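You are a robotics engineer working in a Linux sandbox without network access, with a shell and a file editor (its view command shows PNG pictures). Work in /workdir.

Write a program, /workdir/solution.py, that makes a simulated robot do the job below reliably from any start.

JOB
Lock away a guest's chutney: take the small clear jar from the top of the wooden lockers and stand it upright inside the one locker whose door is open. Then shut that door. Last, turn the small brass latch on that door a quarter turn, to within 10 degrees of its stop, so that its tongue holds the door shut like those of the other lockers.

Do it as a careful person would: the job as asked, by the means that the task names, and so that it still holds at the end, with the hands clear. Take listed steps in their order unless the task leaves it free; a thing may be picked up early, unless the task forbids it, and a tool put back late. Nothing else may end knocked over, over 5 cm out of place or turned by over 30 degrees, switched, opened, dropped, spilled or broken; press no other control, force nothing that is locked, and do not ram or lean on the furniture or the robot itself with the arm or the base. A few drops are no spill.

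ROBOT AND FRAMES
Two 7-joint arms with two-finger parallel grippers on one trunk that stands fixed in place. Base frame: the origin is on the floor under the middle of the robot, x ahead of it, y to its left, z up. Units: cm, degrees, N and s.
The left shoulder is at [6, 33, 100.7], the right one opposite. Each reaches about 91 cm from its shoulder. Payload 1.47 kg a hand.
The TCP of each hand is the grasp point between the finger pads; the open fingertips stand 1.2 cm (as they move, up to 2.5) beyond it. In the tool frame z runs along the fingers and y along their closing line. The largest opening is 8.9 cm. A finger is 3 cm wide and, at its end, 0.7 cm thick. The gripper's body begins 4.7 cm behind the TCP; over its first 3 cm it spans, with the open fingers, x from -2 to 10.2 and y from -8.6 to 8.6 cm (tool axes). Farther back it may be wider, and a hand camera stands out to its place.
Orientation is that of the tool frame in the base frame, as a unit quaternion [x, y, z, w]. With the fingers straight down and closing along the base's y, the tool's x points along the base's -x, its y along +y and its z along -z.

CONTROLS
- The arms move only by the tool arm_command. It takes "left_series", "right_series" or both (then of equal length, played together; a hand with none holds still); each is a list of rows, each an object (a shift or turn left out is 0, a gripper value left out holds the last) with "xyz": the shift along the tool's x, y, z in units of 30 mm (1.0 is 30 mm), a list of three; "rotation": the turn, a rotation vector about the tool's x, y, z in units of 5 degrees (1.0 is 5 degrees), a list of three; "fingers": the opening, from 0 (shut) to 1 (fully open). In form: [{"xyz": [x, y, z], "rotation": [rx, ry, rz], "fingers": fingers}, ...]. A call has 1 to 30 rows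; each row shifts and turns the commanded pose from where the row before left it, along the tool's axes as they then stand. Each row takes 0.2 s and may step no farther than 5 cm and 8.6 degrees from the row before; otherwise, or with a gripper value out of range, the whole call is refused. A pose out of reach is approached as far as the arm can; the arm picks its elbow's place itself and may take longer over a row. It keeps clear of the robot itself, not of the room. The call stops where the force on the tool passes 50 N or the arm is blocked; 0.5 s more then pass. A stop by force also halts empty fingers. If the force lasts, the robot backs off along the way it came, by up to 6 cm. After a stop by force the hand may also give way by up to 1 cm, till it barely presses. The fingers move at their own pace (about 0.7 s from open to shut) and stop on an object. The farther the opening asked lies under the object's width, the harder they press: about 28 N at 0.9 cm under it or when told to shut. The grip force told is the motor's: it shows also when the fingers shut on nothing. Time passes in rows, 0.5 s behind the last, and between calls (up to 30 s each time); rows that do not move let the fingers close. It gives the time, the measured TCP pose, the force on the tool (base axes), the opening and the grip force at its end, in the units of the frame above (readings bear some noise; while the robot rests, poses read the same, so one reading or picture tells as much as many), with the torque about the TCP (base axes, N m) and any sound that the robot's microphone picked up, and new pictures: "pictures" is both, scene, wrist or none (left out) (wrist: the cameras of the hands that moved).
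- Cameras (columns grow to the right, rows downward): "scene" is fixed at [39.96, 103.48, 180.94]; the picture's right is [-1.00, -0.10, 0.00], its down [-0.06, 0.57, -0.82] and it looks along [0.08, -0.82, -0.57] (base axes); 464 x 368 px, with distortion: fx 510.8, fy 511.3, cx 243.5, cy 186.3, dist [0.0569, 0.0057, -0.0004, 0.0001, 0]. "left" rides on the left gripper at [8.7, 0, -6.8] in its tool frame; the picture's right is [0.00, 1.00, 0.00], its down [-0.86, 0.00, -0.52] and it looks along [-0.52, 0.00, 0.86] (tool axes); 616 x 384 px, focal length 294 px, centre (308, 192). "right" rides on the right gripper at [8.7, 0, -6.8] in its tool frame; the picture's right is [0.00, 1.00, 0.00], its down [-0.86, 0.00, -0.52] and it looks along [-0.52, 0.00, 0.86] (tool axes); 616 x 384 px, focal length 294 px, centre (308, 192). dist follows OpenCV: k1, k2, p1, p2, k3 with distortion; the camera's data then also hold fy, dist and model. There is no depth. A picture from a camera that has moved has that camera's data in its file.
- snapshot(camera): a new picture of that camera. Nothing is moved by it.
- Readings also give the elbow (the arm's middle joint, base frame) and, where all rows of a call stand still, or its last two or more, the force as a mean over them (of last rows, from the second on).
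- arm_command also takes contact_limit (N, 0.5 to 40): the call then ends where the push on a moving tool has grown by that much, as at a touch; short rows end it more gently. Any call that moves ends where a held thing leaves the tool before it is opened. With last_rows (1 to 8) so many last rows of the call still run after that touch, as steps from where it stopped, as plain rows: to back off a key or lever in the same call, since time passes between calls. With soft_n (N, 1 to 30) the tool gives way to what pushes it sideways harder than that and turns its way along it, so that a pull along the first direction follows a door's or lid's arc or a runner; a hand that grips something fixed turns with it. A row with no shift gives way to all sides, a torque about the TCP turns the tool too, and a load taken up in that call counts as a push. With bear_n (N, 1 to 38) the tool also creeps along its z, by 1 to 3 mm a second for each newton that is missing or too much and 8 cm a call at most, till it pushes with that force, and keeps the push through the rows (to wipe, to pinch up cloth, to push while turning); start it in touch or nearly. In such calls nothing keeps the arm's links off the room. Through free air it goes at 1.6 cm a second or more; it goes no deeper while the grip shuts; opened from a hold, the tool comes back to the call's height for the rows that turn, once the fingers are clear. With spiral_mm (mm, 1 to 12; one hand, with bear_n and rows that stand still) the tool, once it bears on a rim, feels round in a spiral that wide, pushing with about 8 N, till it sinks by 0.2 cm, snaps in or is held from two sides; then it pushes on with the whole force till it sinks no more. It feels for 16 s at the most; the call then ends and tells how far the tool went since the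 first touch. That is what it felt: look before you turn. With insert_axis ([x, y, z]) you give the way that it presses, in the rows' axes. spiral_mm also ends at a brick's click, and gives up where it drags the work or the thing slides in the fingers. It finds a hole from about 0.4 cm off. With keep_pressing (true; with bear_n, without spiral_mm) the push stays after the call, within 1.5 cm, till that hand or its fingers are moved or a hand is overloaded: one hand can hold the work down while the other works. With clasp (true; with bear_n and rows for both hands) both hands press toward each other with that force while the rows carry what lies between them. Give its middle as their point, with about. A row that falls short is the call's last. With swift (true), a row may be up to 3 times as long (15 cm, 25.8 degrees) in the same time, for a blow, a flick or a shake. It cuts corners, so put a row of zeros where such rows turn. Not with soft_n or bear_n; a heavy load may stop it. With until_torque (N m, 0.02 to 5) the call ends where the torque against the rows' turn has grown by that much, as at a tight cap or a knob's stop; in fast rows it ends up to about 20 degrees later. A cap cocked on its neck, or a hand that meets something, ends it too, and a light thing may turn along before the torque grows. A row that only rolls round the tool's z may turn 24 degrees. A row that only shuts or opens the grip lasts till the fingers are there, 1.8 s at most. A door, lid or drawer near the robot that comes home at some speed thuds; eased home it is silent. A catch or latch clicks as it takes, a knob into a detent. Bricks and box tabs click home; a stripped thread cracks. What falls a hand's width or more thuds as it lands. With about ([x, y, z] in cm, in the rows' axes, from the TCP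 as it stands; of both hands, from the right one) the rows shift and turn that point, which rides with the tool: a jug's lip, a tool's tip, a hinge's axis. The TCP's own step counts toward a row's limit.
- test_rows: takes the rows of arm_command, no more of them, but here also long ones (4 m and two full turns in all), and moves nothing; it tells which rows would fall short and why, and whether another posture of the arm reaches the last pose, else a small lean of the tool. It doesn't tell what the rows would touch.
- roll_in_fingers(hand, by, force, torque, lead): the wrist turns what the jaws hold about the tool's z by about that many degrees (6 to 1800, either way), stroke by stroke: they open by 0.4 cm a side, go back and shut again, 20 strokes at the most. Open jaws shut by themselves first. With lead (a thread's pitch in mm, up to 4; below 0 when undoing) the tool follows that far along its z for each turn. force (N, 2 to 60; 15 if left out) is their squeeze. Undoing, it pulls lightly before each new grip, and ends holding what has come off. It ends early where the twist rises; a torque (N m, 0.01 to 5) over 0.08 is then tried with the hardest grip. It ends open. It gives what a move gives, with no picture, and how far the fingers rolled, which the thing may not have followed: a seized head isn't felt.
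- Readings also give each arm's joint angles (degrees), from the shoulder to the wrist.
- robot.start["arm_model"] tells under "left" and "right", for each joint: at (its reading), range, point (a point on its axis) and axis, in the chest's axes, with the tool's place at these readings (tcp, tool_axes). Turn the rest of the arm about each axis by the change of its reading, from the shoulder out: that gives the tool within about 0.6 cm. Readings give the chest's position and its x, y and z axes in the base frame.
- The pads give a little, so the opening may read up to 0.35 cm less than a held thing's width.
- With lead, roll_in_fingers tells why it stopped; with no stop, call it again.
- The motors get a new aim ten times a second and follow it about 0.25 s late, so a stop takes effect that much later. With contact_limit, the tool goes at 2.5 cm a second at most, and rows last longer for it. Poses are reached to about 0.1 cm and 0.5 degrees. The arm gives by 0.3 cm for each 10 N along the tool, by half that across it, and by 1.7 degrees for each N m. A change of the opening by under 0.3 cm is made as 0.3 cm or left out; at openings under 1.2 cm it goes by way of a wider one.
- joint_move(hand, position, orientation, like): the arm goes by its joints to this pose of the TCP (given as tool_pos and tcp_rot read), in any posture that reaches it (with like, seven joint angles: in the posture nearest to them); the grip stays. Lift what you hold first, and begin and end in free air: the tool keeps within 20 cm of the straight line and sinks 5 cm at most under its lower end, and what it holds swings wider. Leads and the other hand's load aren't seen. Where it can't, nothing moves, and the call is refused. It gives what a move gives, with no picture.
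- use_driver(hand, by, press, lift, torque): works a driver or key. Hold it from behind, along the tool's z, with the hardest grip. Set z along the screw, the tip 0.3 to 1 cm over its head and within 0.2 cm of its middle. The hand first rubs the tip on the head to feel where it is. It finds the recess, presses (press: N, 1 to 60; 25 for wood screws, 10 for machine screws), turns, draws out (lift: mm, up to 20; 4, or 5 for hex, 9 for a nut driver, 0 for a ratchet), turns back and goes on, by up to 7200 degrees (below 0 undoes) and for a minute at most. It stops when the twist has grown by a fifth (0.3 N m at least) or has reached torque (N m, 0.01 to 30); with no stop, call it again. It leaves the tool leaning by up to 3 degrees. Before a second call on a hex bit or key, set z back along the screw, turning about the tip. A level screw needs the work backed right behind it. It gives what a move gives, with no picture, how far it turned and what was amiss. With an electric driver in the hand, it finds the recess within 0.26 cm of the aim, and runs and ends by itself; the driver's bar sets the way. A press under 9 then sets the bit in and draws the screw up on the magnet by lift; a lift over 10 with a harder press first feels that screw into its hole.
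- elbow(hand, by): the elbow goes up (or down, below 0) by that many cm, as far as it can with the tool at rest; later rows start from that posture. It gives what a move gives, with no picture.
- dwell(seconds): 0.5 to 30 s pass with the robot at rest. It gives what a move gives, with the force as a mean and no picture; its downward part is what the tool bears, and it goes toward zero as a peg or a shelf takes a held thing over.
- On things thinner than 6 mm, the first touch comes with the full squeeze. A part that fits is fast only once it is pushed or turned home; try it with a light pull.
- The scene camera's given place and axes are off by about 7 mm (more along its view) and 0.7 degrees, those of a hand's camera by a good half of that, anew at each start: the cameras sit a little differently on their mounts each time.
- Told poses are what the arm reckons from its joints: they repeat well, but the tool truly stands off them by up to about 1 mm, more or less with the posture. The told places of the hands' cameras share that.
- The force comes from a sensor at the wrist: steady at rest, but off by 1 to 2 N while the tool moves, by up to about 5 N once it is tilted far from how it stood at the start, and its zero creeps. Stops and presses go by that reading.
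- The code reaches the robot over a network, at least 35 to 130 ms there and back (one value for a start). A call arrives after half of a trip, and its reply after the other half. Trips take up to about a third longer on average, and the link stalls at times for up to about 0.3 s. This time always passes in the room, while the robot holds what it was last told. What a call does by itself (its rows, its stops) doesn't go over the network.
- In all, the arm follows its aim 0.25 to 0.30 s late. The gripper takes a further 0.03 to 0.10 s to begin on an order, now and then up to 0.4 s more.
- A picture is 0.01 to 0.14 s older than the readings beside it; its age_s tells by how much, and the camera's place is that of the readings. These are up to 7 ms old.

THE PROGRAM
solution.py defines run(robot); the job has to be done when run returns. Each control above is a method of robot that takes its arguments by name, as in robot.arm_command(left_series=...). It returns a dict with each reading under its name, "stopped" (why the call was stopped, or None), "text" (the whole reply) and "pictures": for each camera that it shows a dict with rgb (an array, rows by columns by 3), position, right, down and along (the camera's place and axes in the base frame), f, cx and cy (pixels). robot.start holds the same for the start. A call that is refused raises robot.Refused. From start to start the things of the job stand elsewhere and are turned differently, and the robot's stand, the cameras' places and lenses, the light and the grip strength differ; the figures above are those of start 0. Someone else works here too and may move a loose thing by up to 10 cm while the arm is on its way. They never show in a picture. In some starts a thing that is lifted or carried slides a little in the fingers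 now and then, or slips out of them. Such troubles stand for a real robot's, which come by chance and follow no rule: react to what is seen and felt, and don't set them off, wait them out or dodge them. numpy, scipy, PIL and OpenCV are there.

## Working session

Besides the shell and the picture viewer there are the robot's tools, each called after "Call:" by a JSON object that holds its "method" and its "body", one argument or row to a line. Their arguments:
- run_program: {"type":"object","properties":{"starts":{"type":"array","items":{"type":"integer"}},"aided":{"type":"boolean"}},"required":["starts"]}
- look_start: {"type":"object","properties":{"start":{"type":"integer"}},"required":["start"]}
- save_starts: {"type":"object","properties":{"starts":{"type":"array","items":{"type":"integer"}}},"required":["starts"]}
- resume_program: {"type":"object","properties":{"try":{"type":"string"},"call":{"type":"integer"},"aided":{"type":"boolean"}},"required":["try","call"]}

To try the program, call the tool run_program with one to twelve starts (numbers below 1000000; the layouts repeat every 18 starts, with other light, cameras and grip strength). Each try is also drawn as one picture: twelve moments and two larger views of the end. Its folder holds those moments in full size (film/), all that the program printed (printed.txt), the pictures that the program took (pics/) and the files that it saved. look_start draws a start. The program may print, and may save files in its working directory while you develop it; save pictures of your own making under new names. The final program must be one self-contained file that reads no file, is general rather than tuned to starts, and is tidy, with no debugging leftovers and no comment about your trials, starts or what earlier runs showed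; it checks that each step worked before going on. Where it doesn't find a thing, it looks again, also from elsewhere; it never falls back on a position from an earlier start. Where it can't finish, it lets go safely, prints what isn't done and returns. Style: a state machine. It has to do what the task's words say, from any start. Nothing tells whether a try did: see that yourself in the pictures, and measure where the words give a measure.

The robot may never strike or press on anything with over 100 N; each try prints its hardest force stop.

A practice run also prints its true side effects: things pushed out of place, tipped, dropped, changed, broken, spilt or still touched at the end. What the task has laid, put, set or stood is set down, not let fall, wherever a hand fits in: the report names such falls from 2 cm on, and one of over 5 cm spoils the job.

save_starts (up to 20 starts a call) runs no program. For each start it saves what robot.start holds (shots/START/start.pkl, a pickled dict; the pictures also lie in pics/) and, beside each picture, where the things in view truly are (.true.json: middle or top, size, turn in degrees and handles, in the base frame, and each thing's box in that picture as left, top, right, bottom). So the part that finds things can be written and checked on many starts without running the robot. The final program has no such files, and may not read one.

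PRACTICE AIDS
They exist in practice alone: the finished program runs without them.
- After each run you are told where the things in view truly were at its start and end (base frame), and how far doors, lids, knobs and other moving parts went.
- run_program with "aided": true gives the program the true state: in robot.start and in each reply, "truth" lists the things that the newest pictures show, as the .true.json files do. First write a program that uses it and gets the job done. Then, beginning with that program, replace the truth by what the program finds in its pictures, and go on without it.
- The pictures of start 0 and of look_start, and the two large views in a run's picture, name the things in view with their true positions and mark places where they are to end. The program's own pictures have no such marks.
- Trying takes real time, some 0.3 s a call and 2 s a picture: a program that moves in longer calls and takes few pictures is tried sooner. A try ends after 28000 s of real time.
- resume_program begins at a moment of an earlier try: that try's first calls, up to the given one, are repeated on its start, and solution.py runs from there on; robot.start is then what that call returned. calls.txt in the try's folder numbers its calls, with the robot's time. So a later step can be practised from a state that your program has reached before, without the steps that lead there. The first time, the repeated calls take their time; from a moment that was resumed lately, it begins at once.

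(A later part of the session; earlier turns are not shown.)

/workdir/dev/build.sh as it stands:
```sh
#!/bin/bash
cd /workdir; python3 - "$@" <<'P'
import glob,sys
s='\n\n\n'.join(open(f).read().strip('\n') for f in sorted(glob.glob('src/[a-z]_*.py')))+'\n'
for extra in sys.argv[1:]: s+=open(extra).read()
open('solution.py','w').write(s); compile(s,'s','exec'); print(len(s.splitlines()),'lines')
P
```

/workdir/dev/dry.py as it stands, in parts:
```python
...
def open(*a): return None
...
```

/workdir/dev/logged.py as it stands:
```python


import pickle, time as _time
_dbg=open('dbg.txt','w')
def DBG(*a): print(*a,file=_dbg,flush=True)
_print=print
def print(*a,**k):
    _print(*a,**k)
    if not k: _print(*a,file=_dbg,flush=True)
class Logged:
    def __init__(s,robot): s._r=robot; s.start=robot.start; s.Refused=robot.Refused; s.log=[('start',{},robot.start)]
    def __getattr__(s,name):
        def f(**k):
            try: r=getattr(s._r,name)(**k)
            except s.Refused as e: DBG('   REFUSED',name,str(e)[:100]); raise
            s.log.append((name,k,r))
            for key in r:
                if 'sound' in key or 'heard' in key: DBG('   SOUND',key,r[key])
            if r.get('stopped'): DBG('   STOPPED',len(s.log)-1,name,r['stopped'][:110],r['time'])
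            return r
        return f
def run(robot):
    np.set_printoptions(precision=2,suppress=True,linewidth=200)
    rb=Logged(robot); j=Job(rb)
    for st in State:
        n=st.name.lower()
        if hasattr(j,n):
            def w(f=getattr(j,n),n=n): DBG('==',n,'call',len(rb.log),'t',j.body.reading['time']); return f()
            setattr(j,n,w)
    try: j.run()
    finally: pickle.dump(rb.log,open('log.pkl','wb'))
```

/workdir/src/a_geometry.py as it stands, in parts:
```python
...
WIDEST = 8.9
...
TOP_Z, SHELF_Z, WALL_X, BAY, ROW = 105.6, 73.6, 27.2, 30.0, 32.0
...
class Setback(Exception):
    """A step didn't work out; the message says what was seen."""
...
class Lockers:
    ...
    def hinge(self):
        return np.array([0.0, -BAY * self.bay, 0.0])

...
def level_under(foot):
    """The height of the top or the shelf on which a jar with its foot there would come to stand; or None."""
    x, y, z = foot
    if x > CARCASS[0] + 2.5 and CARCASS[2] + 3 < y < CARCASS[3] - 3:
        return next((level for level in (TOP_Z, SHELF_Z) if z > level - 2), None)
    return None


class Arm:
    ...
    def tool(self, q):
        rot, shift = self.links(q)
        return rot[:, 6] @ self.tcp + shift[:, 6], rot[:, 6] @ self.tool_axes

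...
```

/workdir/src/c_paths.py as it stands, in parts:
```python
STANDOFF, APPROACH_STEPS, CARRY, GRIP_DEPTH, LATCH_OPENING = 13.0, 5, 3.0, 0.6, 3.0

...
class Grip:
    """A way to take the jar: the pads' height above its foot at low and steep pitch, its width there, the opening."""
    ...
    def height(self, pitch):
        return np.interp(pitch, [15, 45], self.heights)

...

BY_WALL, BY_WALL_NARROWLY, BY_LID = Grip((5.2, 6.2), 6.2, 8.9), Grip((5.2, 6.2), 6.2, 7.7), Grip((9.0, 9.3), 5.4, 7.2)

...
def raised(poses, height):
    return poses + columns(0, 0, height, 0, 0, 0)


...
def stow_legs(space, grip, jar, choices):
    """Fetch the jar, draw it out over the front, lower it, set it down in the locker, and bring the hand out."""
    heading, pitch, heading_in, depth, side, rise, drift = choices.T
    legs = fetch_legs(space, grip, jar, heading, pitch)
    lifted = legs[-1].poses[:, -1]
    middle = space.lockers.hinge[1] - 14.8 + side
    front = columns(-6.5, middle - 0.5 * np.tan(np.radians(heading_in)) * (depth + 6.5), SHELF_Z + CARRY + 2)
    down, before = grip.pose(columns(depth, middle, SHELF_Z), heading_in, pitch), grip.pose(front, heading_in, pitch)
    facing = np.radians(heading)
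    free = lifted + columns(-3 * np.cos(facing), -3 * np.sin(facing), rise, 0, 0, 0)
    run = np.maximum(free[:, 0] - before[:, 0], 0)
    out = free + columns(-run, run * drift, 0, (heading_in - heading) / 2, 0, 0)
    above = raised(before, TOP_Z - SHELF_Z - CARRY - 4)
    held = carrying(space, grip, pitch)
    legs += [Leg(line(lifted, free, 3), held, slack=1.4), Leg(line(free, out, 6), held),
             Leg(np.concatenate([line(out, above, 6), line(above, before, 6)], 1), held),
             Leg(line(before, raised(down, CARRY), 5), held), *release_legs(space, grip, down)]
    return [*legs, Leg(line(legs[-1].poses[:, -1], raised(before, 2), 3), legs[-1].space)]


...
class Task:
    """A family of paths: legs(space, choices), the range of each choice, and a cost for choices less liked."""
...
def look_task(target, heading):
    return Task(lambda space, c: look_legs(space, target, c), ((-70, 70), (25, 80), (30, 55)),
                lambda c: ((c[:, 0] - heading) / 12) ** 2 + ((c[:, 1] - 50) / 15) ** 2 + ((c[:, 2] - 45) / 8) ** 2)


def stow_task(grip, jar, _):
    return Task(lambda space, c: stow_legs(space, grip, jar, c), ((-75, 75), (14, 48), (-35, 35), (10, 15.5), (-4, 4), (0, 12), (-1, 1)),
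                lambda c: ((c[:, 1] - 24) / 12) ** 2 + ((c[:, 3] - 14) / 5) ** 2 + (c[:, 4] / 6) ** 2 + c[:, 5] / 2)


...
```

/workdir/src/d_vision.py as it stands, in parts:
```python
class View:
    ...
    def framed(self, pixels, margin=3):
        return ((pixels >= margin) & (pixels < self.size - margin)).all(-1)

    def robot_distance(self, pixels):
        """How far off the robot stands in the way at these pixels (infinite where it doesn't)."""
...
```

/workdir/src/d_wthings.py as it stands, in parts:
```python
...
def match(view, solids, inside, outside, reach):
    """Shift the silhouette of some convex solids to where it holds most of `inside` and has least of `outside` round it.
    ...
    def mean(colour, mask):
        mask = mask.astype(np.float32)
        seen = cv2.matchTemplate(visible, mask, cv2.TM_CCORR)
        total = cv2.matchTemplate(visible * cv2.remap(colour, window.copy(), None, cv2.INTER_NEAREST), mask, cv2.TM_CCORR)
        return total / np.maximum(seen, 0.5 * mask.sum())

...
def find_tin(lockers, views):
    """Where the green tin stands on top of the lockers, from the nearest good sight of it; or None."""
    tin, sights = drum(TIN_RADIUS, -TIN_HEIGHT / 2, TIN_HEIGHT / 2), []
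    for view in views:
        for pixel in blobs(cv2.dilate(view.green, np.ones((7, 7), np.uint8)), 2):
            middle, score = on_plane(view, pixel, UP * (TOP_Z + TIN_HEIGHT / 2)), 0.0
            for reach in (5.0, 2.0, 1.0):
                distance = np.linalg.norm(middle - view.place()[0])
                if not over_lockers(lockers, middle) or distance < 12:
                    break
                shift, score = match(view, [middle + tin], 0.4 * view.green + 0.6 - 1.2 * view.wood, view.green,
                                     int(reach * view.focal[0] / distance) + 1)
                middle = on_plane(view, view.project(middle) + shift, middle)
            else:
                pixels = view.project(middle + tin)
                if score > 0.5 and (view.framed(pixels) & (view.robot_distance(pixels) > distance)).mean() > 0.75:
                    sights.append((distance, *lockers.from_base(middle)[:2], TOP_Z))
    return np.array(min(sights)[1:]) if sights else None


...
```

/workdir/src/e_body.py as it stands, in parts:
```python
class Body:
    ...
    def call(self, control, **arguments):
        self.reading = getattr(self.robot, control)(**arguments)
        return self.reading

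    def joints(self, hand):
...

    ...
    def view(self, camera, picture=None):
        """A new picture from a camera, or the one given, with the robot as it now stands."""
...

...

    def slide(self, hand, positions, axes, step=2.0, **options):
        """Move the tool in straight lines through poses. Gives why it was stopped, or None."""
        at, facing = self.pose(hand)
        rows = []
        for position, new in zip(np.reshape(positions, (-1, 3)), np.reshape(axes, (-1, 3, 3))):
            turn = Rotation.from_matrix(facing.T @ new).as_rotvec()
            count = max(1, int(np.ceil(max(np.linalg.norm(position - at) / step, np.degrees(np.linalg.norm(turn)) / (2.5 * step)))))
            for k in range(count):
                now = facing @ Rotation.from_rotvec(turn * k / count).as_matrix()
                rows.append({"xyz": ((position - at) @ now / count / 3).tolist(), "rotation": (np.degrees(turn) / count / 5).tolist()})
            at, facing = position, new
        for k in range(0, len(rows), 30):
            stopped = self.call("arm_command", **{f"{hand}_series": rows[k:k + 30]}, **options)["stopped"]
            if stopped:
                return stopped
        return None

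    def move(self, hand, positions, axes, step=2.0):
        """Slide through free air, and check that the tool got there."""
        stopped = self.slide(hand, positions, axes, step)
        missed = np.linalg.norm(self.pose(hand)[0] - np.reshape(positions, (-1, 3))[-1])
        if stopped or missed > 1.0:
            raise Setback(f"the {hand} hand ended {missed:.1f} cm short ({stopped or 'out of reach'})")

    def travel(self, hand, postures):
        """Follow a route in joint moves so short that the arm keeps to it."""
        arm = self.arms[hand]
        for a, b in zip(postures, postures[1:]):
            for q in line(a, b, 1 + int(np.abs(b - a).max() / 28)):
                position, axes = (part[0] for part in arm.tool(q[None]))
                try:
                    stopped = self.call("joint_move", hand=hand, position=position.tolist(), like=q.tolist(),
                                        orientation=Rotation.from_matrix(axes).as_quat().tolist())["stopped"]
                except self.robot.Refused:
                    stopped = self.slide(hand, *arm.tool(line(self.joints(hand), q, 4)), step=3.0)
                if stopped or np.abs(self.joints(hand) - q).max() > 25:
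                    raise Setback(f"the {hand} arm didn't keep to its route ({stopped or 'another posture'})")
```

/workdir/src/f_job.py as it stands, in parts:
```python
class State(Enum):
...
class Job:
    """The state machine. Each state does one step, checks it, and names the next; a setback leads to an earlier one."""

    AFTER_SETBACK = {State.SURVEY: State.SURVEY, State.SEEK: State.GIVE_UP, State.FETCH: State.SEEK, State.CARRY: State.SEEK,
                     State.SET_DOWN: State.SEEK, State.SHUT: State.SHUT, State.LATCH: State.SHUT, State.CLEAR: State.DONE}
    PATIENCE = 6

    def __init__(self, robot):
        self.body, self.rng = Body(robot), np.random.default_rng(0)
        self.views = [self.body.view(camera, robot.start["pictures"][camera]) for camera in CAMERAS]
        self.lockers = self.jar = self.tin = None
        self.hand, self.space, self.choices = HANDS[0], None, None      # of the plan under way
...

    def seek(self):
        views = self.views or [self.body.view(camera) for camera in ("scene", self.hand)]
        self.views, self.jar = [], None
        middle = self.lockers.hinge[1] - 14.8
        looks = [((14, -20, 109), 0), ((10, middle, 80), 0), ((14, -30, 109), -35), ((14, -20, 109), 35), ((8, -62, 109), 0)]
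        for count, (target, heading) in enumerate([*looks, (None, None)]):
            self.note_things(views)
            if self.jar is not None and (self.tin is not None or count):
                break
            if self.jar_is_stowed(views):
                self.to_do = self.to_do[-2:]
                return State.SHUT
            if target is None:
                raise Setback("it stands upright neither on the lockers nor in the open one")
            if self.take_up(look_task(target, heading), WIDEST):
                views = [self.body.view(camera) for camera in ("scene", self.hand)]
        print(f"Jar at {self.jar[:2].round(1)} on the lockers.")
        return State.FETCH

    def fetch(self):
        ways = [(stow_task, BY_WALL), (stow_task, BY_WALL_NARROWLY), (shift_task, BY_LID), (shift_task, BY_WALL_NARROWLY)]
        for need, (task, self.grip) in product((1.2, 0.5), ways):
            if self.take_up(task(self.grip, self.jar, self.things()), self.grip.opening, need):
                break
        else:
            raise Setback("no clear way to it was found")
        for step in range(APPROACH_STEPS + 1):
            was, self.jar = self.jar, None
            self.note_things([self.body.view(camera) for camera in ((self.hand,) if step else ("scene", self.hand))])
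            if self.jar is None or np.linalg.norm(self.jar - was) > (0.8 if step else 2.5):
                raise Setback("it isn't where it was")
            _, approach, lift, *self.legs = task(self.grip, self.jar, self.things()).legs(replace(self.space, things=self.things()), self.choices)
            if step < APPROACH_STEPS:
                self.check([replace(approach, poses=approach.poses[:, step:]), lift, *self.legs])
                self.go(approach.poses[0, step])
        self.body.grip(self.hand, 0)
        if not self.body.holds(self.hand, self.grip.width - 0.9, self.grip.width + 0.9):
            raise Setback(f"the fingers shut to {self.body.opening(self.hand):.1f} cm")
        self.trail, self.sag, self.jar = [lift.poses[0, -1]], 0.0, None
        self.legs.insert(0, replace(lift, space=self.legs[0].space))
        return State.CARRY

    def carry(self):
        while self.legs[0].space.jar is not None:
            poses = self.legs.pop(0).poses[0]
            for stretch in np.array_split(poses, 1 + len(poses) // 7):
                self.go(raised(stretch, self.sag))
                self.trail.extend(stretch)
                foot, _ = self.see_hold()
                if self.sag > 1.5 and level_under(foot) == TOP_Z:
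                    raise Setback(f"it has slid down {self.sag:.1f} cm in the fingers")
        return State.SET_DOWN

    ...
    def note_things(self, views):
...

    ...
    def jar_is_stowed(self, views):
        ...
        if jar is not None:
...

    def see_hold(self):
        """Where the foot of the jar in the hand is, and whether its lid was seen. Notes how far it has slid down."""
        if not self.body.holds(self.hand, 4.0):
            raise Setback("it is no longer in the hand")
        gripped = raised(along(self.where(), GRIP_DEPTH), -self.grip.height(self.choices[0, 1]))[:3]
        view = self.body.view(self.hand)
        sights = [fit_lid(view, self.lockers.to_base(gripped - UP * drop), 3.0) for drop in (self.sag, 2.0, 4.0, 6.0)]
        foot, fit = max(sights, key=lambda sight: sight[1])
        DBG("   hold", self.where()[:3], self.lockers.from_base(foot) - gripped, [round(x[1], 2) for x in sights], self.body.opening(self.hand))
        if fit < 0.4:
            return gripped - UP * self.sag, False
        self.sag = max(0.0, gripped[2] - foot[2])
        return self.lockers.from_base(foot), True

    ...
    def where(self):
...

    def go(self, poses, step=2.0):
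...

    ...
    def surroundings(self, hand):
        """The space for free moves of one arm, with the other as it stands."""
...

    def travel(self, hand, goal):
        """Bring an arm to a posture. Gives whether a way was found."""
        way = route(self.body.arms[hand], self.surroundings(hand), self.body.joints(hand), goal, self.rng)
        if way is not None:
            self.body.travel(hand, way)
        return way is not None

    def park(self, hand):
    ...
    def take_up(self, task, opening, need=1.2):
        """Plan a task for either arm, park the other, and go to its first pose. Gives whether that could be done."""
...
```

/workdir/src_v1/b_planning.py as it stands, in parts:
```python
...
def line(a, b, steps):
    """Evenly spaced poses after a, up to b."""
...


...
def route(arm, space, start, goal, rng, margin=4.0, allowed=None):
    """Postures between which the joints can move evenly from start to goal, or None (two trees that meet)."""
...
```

View /workdir/dev/a.png

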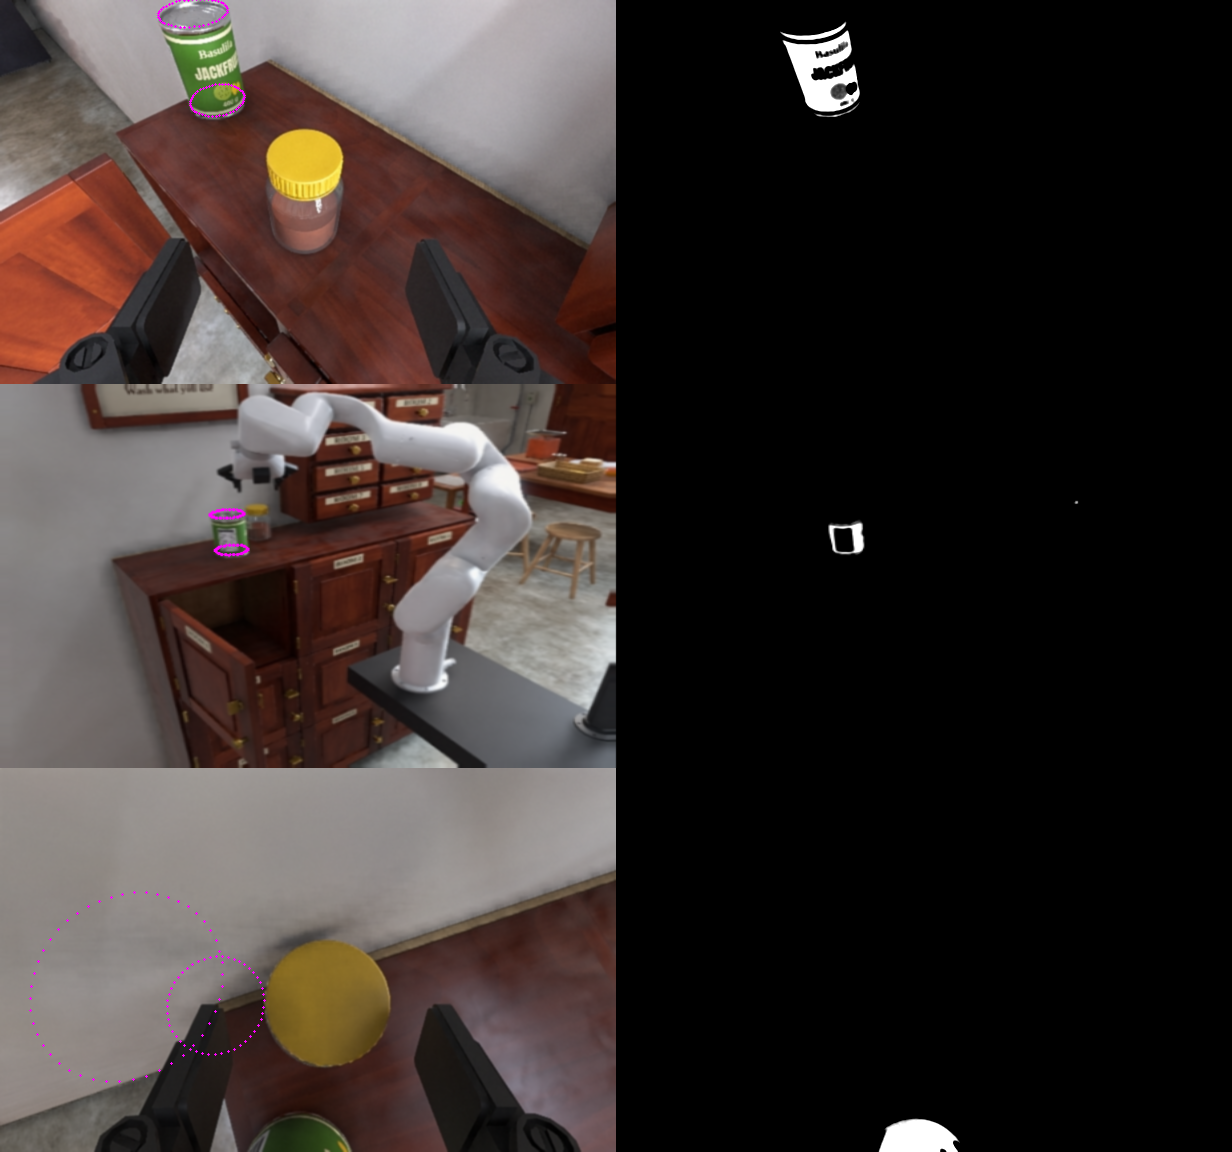

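```bash
cd /workdir; python3 - <<'P'
import json,glob
for f in glob.glob('shots/12/pics/*right.true.json')[:1]:
    for t in json.load(open(f)) if isinstance(json.load(open(f)),list) else json.load(open(f)).values():
        if 'tin' in str(t) or 'jar' in str(t): print(str(t)[:400])
def rep(a,b):
    global s
    assert s.count(a)==1,(s.count(a),a); s=s.replace(a,b)
f='src/d_wthings.py'; s=open(f).read()
rep('''                if score > 0.5 and (view.framed(pixels) & (view.robot_distance(pixels) > distance)).mean() > 0.75:
''','''                in_sight = (view.framed(pixels) & (view.robot_distance(pixels) > distance)).mean()
                if score > 0.5 and in_sight > 0.75 and match(view, [middle + tin], view.green, view.green, 0)[1] > 0.15:
''')
open(f,'w').write(s)

f='src/c_paths.py'; s=open(f).read()
rep("np.interp(pitch, [15, 45], self.heights)","np.interp(pitch, [26, 40], self.heights)")
rep("Grip((5.2, 6.2), 6.2, 8.9), Grip((5.2, 6.2), 6.2, 7.7)","Grip((3.8, 5.7), 6.2, 8.9), Grip((3.8, 5.7), 6.2, 7.7)")
rep("13.0, 5, 3.0, 0.6, 3.0","13.0, 5, 3.0, 0.7, 3.0")
open(f,'w').write(s)

f='src/e_body.py'; s=open(f).read()
a=s.index('    def travel(self')
s=s[:a]+'''    def travel(self, hand, postures):
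        """Follow a route in joint moves so short that the arm keeps to it. Gives whether it did."""
        arm = self.arms[hand]
        for a, b in zip(postures, postures[1:]):
            run = np.linalg.norm(np.diff(arm.tool(np.linspace(a, b, 9))[0], axis=0), axis=1).sum()
            for q in line(a, b, 1 + int(max(np.abs(b - a).max() / 28, run / 15))):
                position, axes = (part[0] for part in arm.tool(q[None]))
                try:
                    stopped = self.call("joint_move", hand=hand, position=position.tolist(), like=q.tolist(),
                                        orientation=Rotation.from_matrix(axes).as_quat().tolist())["stopped"]
                except self.robot.Refused:
                    stopped = self.slide(hand, *arm.tool(line(self.joints(hand), q, 4)), step=3.0)
                if stopped:
                    raise Setback(f"the {hand} arm was {stopped}")
                if np.abs(self.joints(hand) - q).max() > 20:
                    return False
        return True
'''
open(f,'w').write(s)

f='src/f_job.py'; s=open(f).read()
rep('''        """Bring an arm to a posture. Gives whether a way was found."""
        way = route(self.body.arms[hand], self.surroundings(hand), self.body.joints(hand), goal, self.rng)
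        if way is not None:
            self.body.travel(hand, way)
        return way is not None
''','''        """Bring an arm to a posture, by a new route if it strays from one. Gives whether it got there."""
        for _ in range(3):
            way = route(self.body.arms[hand], self.surroundings(hand), self.body.joints(hand), goal, self.rng)
            if way is None:
                return False
            if self.body.travel(hand, way):
                return True
            DBG("   strayed")
        return False
''')
rep("State.SEEK: State.GIVE_UP,","State.SEEK: State.SEEK,")
a=s.index('    def seek(self):'); b=s.index('    def fetch(self):')
s=s[:a]+'''    def seek(self):
        views = self.views or [self.body.view(camera) for camera in ("scene", self.hand)]
        inside = (12, self.lockers.hinge[1] - 14.8, SHELF_Z + 6)
        looks = [((14, -20, 109), 0), ((14, -30, 109), -35), ((14, -20, 109), 35), ((8, -62, 109), 0), (inside, 0), (inside, 20)]
        if self.jar is not None and self.jar[2] == SHELF_Z:
            looks.reverse()
        self.views, self.jar = [], None
        for count in range(len(looks) + 1):
            if self.jar_is_stowed(views):
                self.to_do = self.to_do[-2:]
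                return State.SHUT
            self.note_things(views)
            if self.jar is not None and (self.tin is not None or count):
                print(f"Jar at {self.jar[:2].round(1)} on the lockers.")
                return State.FETCH
            if count < len(looks) and self.take_up(look_task(*looks[count]), WIDEST):
                views = [self.body.view(camera) for camera in ("scene", self.hand)]
        print("The jar stands upright neither on the lockers nor in the open one.")
        return State.GIVE_UP

'''+s[b:]
rep('''            poses = self.legs.pop(0).poses[0]
            for stretch in np.array_split(poses, 1 + len(poses) // 7):
                self.go(raised(stretch, self.sag))
                self.trail.extend(stretch)
                foot, _ = self.see_hold()
                if self.sag > 1.5 and level_under(foot) == TOP_Z:
                    raise Setback(f"it has slid down {self.sag:.1f} cm in the fingers")
''','''            leg = self.legs.pop(0)
            rises = [rise for rise in np.linspace(self.sag, max(0.0, self.sag - 2), 5) if rise == 0 or self.is_clear([lifted(leg, rise)])]
            self.go(raised(leg.poses[0], max(rises, default=max(0.0, self.sag - 2))), step=3.5)
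            self.trail.extend(leg.poses[0])
            foot, _ = self.see_hold()
            if self.sag > 1.5 and level_under(foot) == TOP_Z:
                raise Setback(f"it has slid down {self.sag:.1f} cm in the fingers")
''')
open(f,'w').write(s)
P
sed -n '/def check/,/def surroundings/p' src/f_job.py
```

```text
[{'name': 'chutney jar', 'centre': [19.8, -78.6, 110.5], 'size': [6.2, 6.2, 9.8], 'yaw': 71.0, 'tilt': 0, 'foot_top_z': [105.6, 115.4], 'box': [3, 141, 155, 264]}, {'name': 'room one locker door', 'centre': [50.7, -42.5, 88.8], 'handles': [[52.6, -29.9, 82.5]], 'moves': 'turns', 'axis': [0.0, 0.0, -1.0], 'pivot': [53.0, -57.2, 73.0], 'now': 85.0, 'shut_open': [0.0, 95.0], 'box': [323, 214, 528, 35
    def check(self, legs):
        gap, cost = rehearse(self.body.arms[self.hand], self.body.joints(self.hand)[None], legs)
        if np.isinf(cost[0]) or gap[0] < 0.2:
            raise Setback("the way on isn't clear")

    def surroundings(self, hand):
```

```bash
cd /workdir; python3 - <<'P'
def rep(a,b):
    global s
    assert s.count(a)==1,(s.count(a),a); s=s.replace(a,b)
f='src/f_job.py'; s=open(f).read()
rep('''            leg = self.legs.pop(0)
            rises = [rise for rise in np.linspace(self.sag, max(0.0, self.sag - 2), 5) if rise == 0 or self.is_clear([lifted(leg, rise)])]
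            self.go(raised(leg.poses[0], max(rises, default=max(0.0, self.sag - 2))), step=3.5)
            self.trail.extend(leg.poses[0])
''','''            poses = self.legs.pop(0).poses[0]
            self.go(raised(poses, np.where(poses[:, 2] > TOP_Z, self.sag, max(0.0, self.sag - 1))), step=3.5)
            self.trail.extend(poses)
''')
open(f,'w').write(s)
f='src/c_paths.py'; s=open(f).read()
rep("side, rise, drift = choices.T","side, rise, drift, shortcut = choices.T")
rep('''    above = raised(before, TOP_Z - SHELF_Z - CARRY - 4)
''','''    above = raised(before, TOP_Z - SHELF_Z - CARRY - 4)
    above += shortcut[:, None] * ((out + before) / 2 - above)
''')
rep('''    return Task(lambda space, c: stow_legs(space, grip, jar, c), ((-75, 75), (14, 48), (-35, 35), (10, 15.5), (-4, 4), (0, 12), (-1, 1)),
                lambda c: ((c[:, 1] - 24) / 12) ** 2 + ((c[:, 3] - 14) / 5) ** 2 + (c[:, 4] / 6) ** 2 + c[:, 5] / 2)
''','''    """A shallow hand grips lowest, and a low, short way leaves the jar least far to fall."""
    return Task(lambda space, c: stow_legs(space, grip, jar, c),
                ((-75, 75), (18, 48), (-35, 35), (10, 15.5), (-4, 4), (0, 12), (-1, 1), (0, 1)),
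                lambda c: ((c[:, 1] - 25) / 9) ** 2 + ((c[:, 3] - 14) / 5) ** 2 + (c[:, 4] / 6) ** 2 + c[:, 5] / 2 - c[:, 7])
''')
open(f,'w').write(s)
f='src/e_body.py'; s=open(f).read()
print(s[s.index('    def slide'):s.index('    def move')])
P
export OMP_NUM_THREADS=1; (python3 dev/plantest.py 0 1 2 3 4 5 6 7 8 > dev/p1.txt & python3 dev/plantest.py 9 10 11 12 13 14 15 16 17 > dev/p2.txt; wait); cat dev/p1.txt dev/p2.txt | cut -c1-200
```

```text
    def slide(self, hand, positions, axes, step=2.0, **options):
        """Move the tool in straight lines through poses. Gives why it was stopped, or None."""
        at, facing = self.pose(hand)
        rows = []
        for position, new in zip(np.reshape(positions, (-1, 3)), np.reshape(axes, (-1, 3, 3))):
            turn = Rotation.from_matrix(facing.T @ new).as_rotvec()
            count = max(1, int(np.ceil(max(np.linalg.norm(position - at) / step, np.degrees(np.linalg.norm(turn)) / (2.5 * step)))))
            for k in range(count):
                now = facing @ Rotation.from_rotvec(turn * k / count).as_matrix()
                rows.append({"xyz": ((position - at) @ now / count / 3).tolist(), "rotation": (np.degrees(turn) / count / 5).tolist()})
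            at, facing = position, new
        for k in range(0, len(rows), 30):
            stopped = self.call("arm_command", **{f"{hand}_series": rows[k:k + 30]}, **options)["stopped"]
            if stopped:
                return stopped
        return None


== 0 [ 14.2 -31.5 105.6] (15, -19)
   stow wall 5.2s right cost 6.2 clr 2.2 [10.1 24.1  9.5 13.5  1.3  0.   0.4  0.9] left cost 8.0 clr 2.2 [ 3.2 29.6 -0.7 10.4 -1.3  2.5  0.5  0.6]
== 1 [ 22.6 -24.7 105.6] (11.2, -9)
   stow wall 4.9s right cost 7.4 clr 2.2 [ 7.9 28.2 11.  12.1  2.2  1.7 -0.2  0.8] left cost 8.4 clr 2.2 [ 3.8 21.8  6.5 11.4 -1.9  1.7 -0.4  0.8]
== 2 [  9.5 -24.8 105.6] (14.6, -3)
   stow wall 6.1s right cost 6.7 clr 2.2 [-14.5  26.   12.1  13.9   1.5   0.   -0.    0.7] left cost 6.9 clr 2.2 [-18.   28.8  15.6  12.6   1.3   0.5  -0.1   1. ]
== 3 [ 13.7 -35.5 105.6] (14.8, -22.3)
   stow wall 5.1s right cost 7.0 clr 2.2 [-11.8  27.6   6.4  12.1   1.3   0.7   0.3   0.2] left cost 7.8 clr 2.2 [-8.6 25.8 -6.1 11.2 -4.   0.   0.9  0.6]
== 4 [  8.9 -30.6 105.6] (14.6, -21.1)
   stow wall 5.7s right cost 6.8 clr 2.2 [-7.  24.9 -3.  11.3 -2.7  2.   0.7  1. ] left cost 7.6 clr 2.2 [-4.  26.9 19.  12.9  3.6  0.  -1.   1. ]
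== 5 [ 11.7 -21.1 105.6] (23, -9.5)
   stow wall 6.9s right cost 6.3 clr 2.2 [20.  26.2  6.7 15.   0.4  0.  -0.6  0.9] left cost 7.1 clr 2.2 [-19.2  28.   -1.5  10.2  -0.9   1.4  -0.4   0.5]
== 6 [ 23.8 -22.1 105.6] (10.7, -9)
   stow wall 4.7s left cost 9.1 clr 2.2 [ 5.9 25.4  2.5 15.5 -1.9  2.2  0.1  0.8] right cost 9.8 clr 2.2 [  7.   34.4 -10.5  10.6  -2.9   1.   -0.1   0.8]
== 7 [ 17.3 -33.2 105.6] (22.1, -9.3)
   stow wall 3.0s right cost 6.2 clr 2.2 [-7.5 25.8  6.4 12.5  0.4  1.6  0.8  0.9]
== 8 [  8.5 -14.6 105.6] (22, -9.3)
   stow wall 3.9s left cost 11.1 clr 2.2 [-13.   33.    1.   10.   -2.3   1.2  -0.7   0.4]
== 9 [ 12.9 -31.7 105.6] (7.3, -9)
   stow wall 4.4s left cost 8.1 clr 2.2 [ 8.3 25.  23.7 14.2  4.   2.6 -0.8  0.8]
== 10 [ 20.  -22.8 105.6] (14.6, -6.4)
   stow wall 5.0s left cost 6.7 clr 2.2 [ 4.  26.7  5.7 12.5 -1.1  0.1  0.   1. ] right cost 7.3 clr 2.2 [32.3 30.3 17.9 12.5  0.5  1.2 -0.5  1. ]
== 11 [  7.3 -35.3 105.6] (22.6, -9.5)
   stow wall 7.2s right cost 6.2 clr 2.2 [-8.4 23.8  7.2 14.   1.4  1.9  0.6  0.9] left cost 7.1 clr 2.2 [-45.3  28.6   0.4  11.6  -0.3   1.3   0.6   0.7]
== 12 [ 21.4 -33.2 105.6] (14.6, -22.6)
   stow wall 3.0s
   shift wall 2.3s right cost 16.6 clr 2.0 [-20.2  60.8   0.6  10.6  -6.   12. ]
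   stow narrow 3.3s
   shift narrow 2.4s right cost 17.4 clr 1.5 [-24.2  56.1   0.2  12.4  -6.    9.9]
   stow lid 3.5s right cost 13.0 clr 1.3 [-13.5  35.    5.9  10.   -2.5   1.8  -0.3   0.7]
   shift lid 2.4s right cost 12.9 clr 2.8 [-27.   50.1   0.   12.  -34.9   2.5]
== 13 [ 14.4 -26.7 105.6] (14.6, -14.1)
   stow wall 4.8s right cost 6.7 clr 2.2 [13.  26.5 11.2 13.7  0.6  0.   0.6  0.7] left cost 8.2 clr 2.2 [11.6 24.1 20.4 11.4  1.9  0.1  0.1  0. ]
== 14 [  6.2 -34.6 105.6] (23.9, -9.3)
   stow wall 5.5s right cost 6.2 clr 2.2 [-31.9  28.8   1.5  12.7   0.1   1.3   0.9   1. ] left cost 7.2 clr 2.2 [-33.   28.5   5.   11.7  -1.7   1.9   0.9   0.9]
== 15 [ 17.4 -36.5 105.6] (14.6, -22)
   stow wall 3.1s left cost 17.0 clr 1.3 [-45.4  43.1  13.4  11.5   2.    0.7  -0.    0.1]
== 16 [ 16.8 -18.2 105.6] (11.3, -9)
   stow wall 3.9s right cost 8.0 clr 2.2 [51.5 26.9 17.  14.4  3.5  4.6 -0.2  0.9] left cost 13.9 clr 1.3 [30.7 25.4 32.5 12.2  3.5  3.5 -0.3  0. ]
== 17 [ 24.   -7.2 105.6] (14.6, -2.6)
   stow wall 2.2s
   shift wall 1.5s
   stow narrow 2.7s
   shift narrow 1.6s
   stow lid 3.0s
   shift lid 1.8s left cost 13.5 clr 1.3 [  5.3  43.3   0.    9.4 -21.9   2.2]
```

```bash
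cd /workdir; sed -i 's|np.degrees(np.linalg.norm(turn)) / (2.5 \* step))|np.degrees(np.linalg.norm(turn)) / min(2.5 * step, 8))|' src/e_body.py; sed -i 's/step=3.5)/step=4.5)/' src/f_job.py; sed -i 's/\[round(x\[1\], 2) for x in sights\]/round(float(fit), 2)/' src/f_job.py; grep -n "min(2.5" src/e_body.py; dev/build.sh dev/logged.py
```

```text
53:            count = max(1, int(np.ceil(max(np.linalg.norm(position - at) / step, np.degrees(np.linalg.norm(turn)) / min(2.5 * step, 8)))))
1447 lines
```

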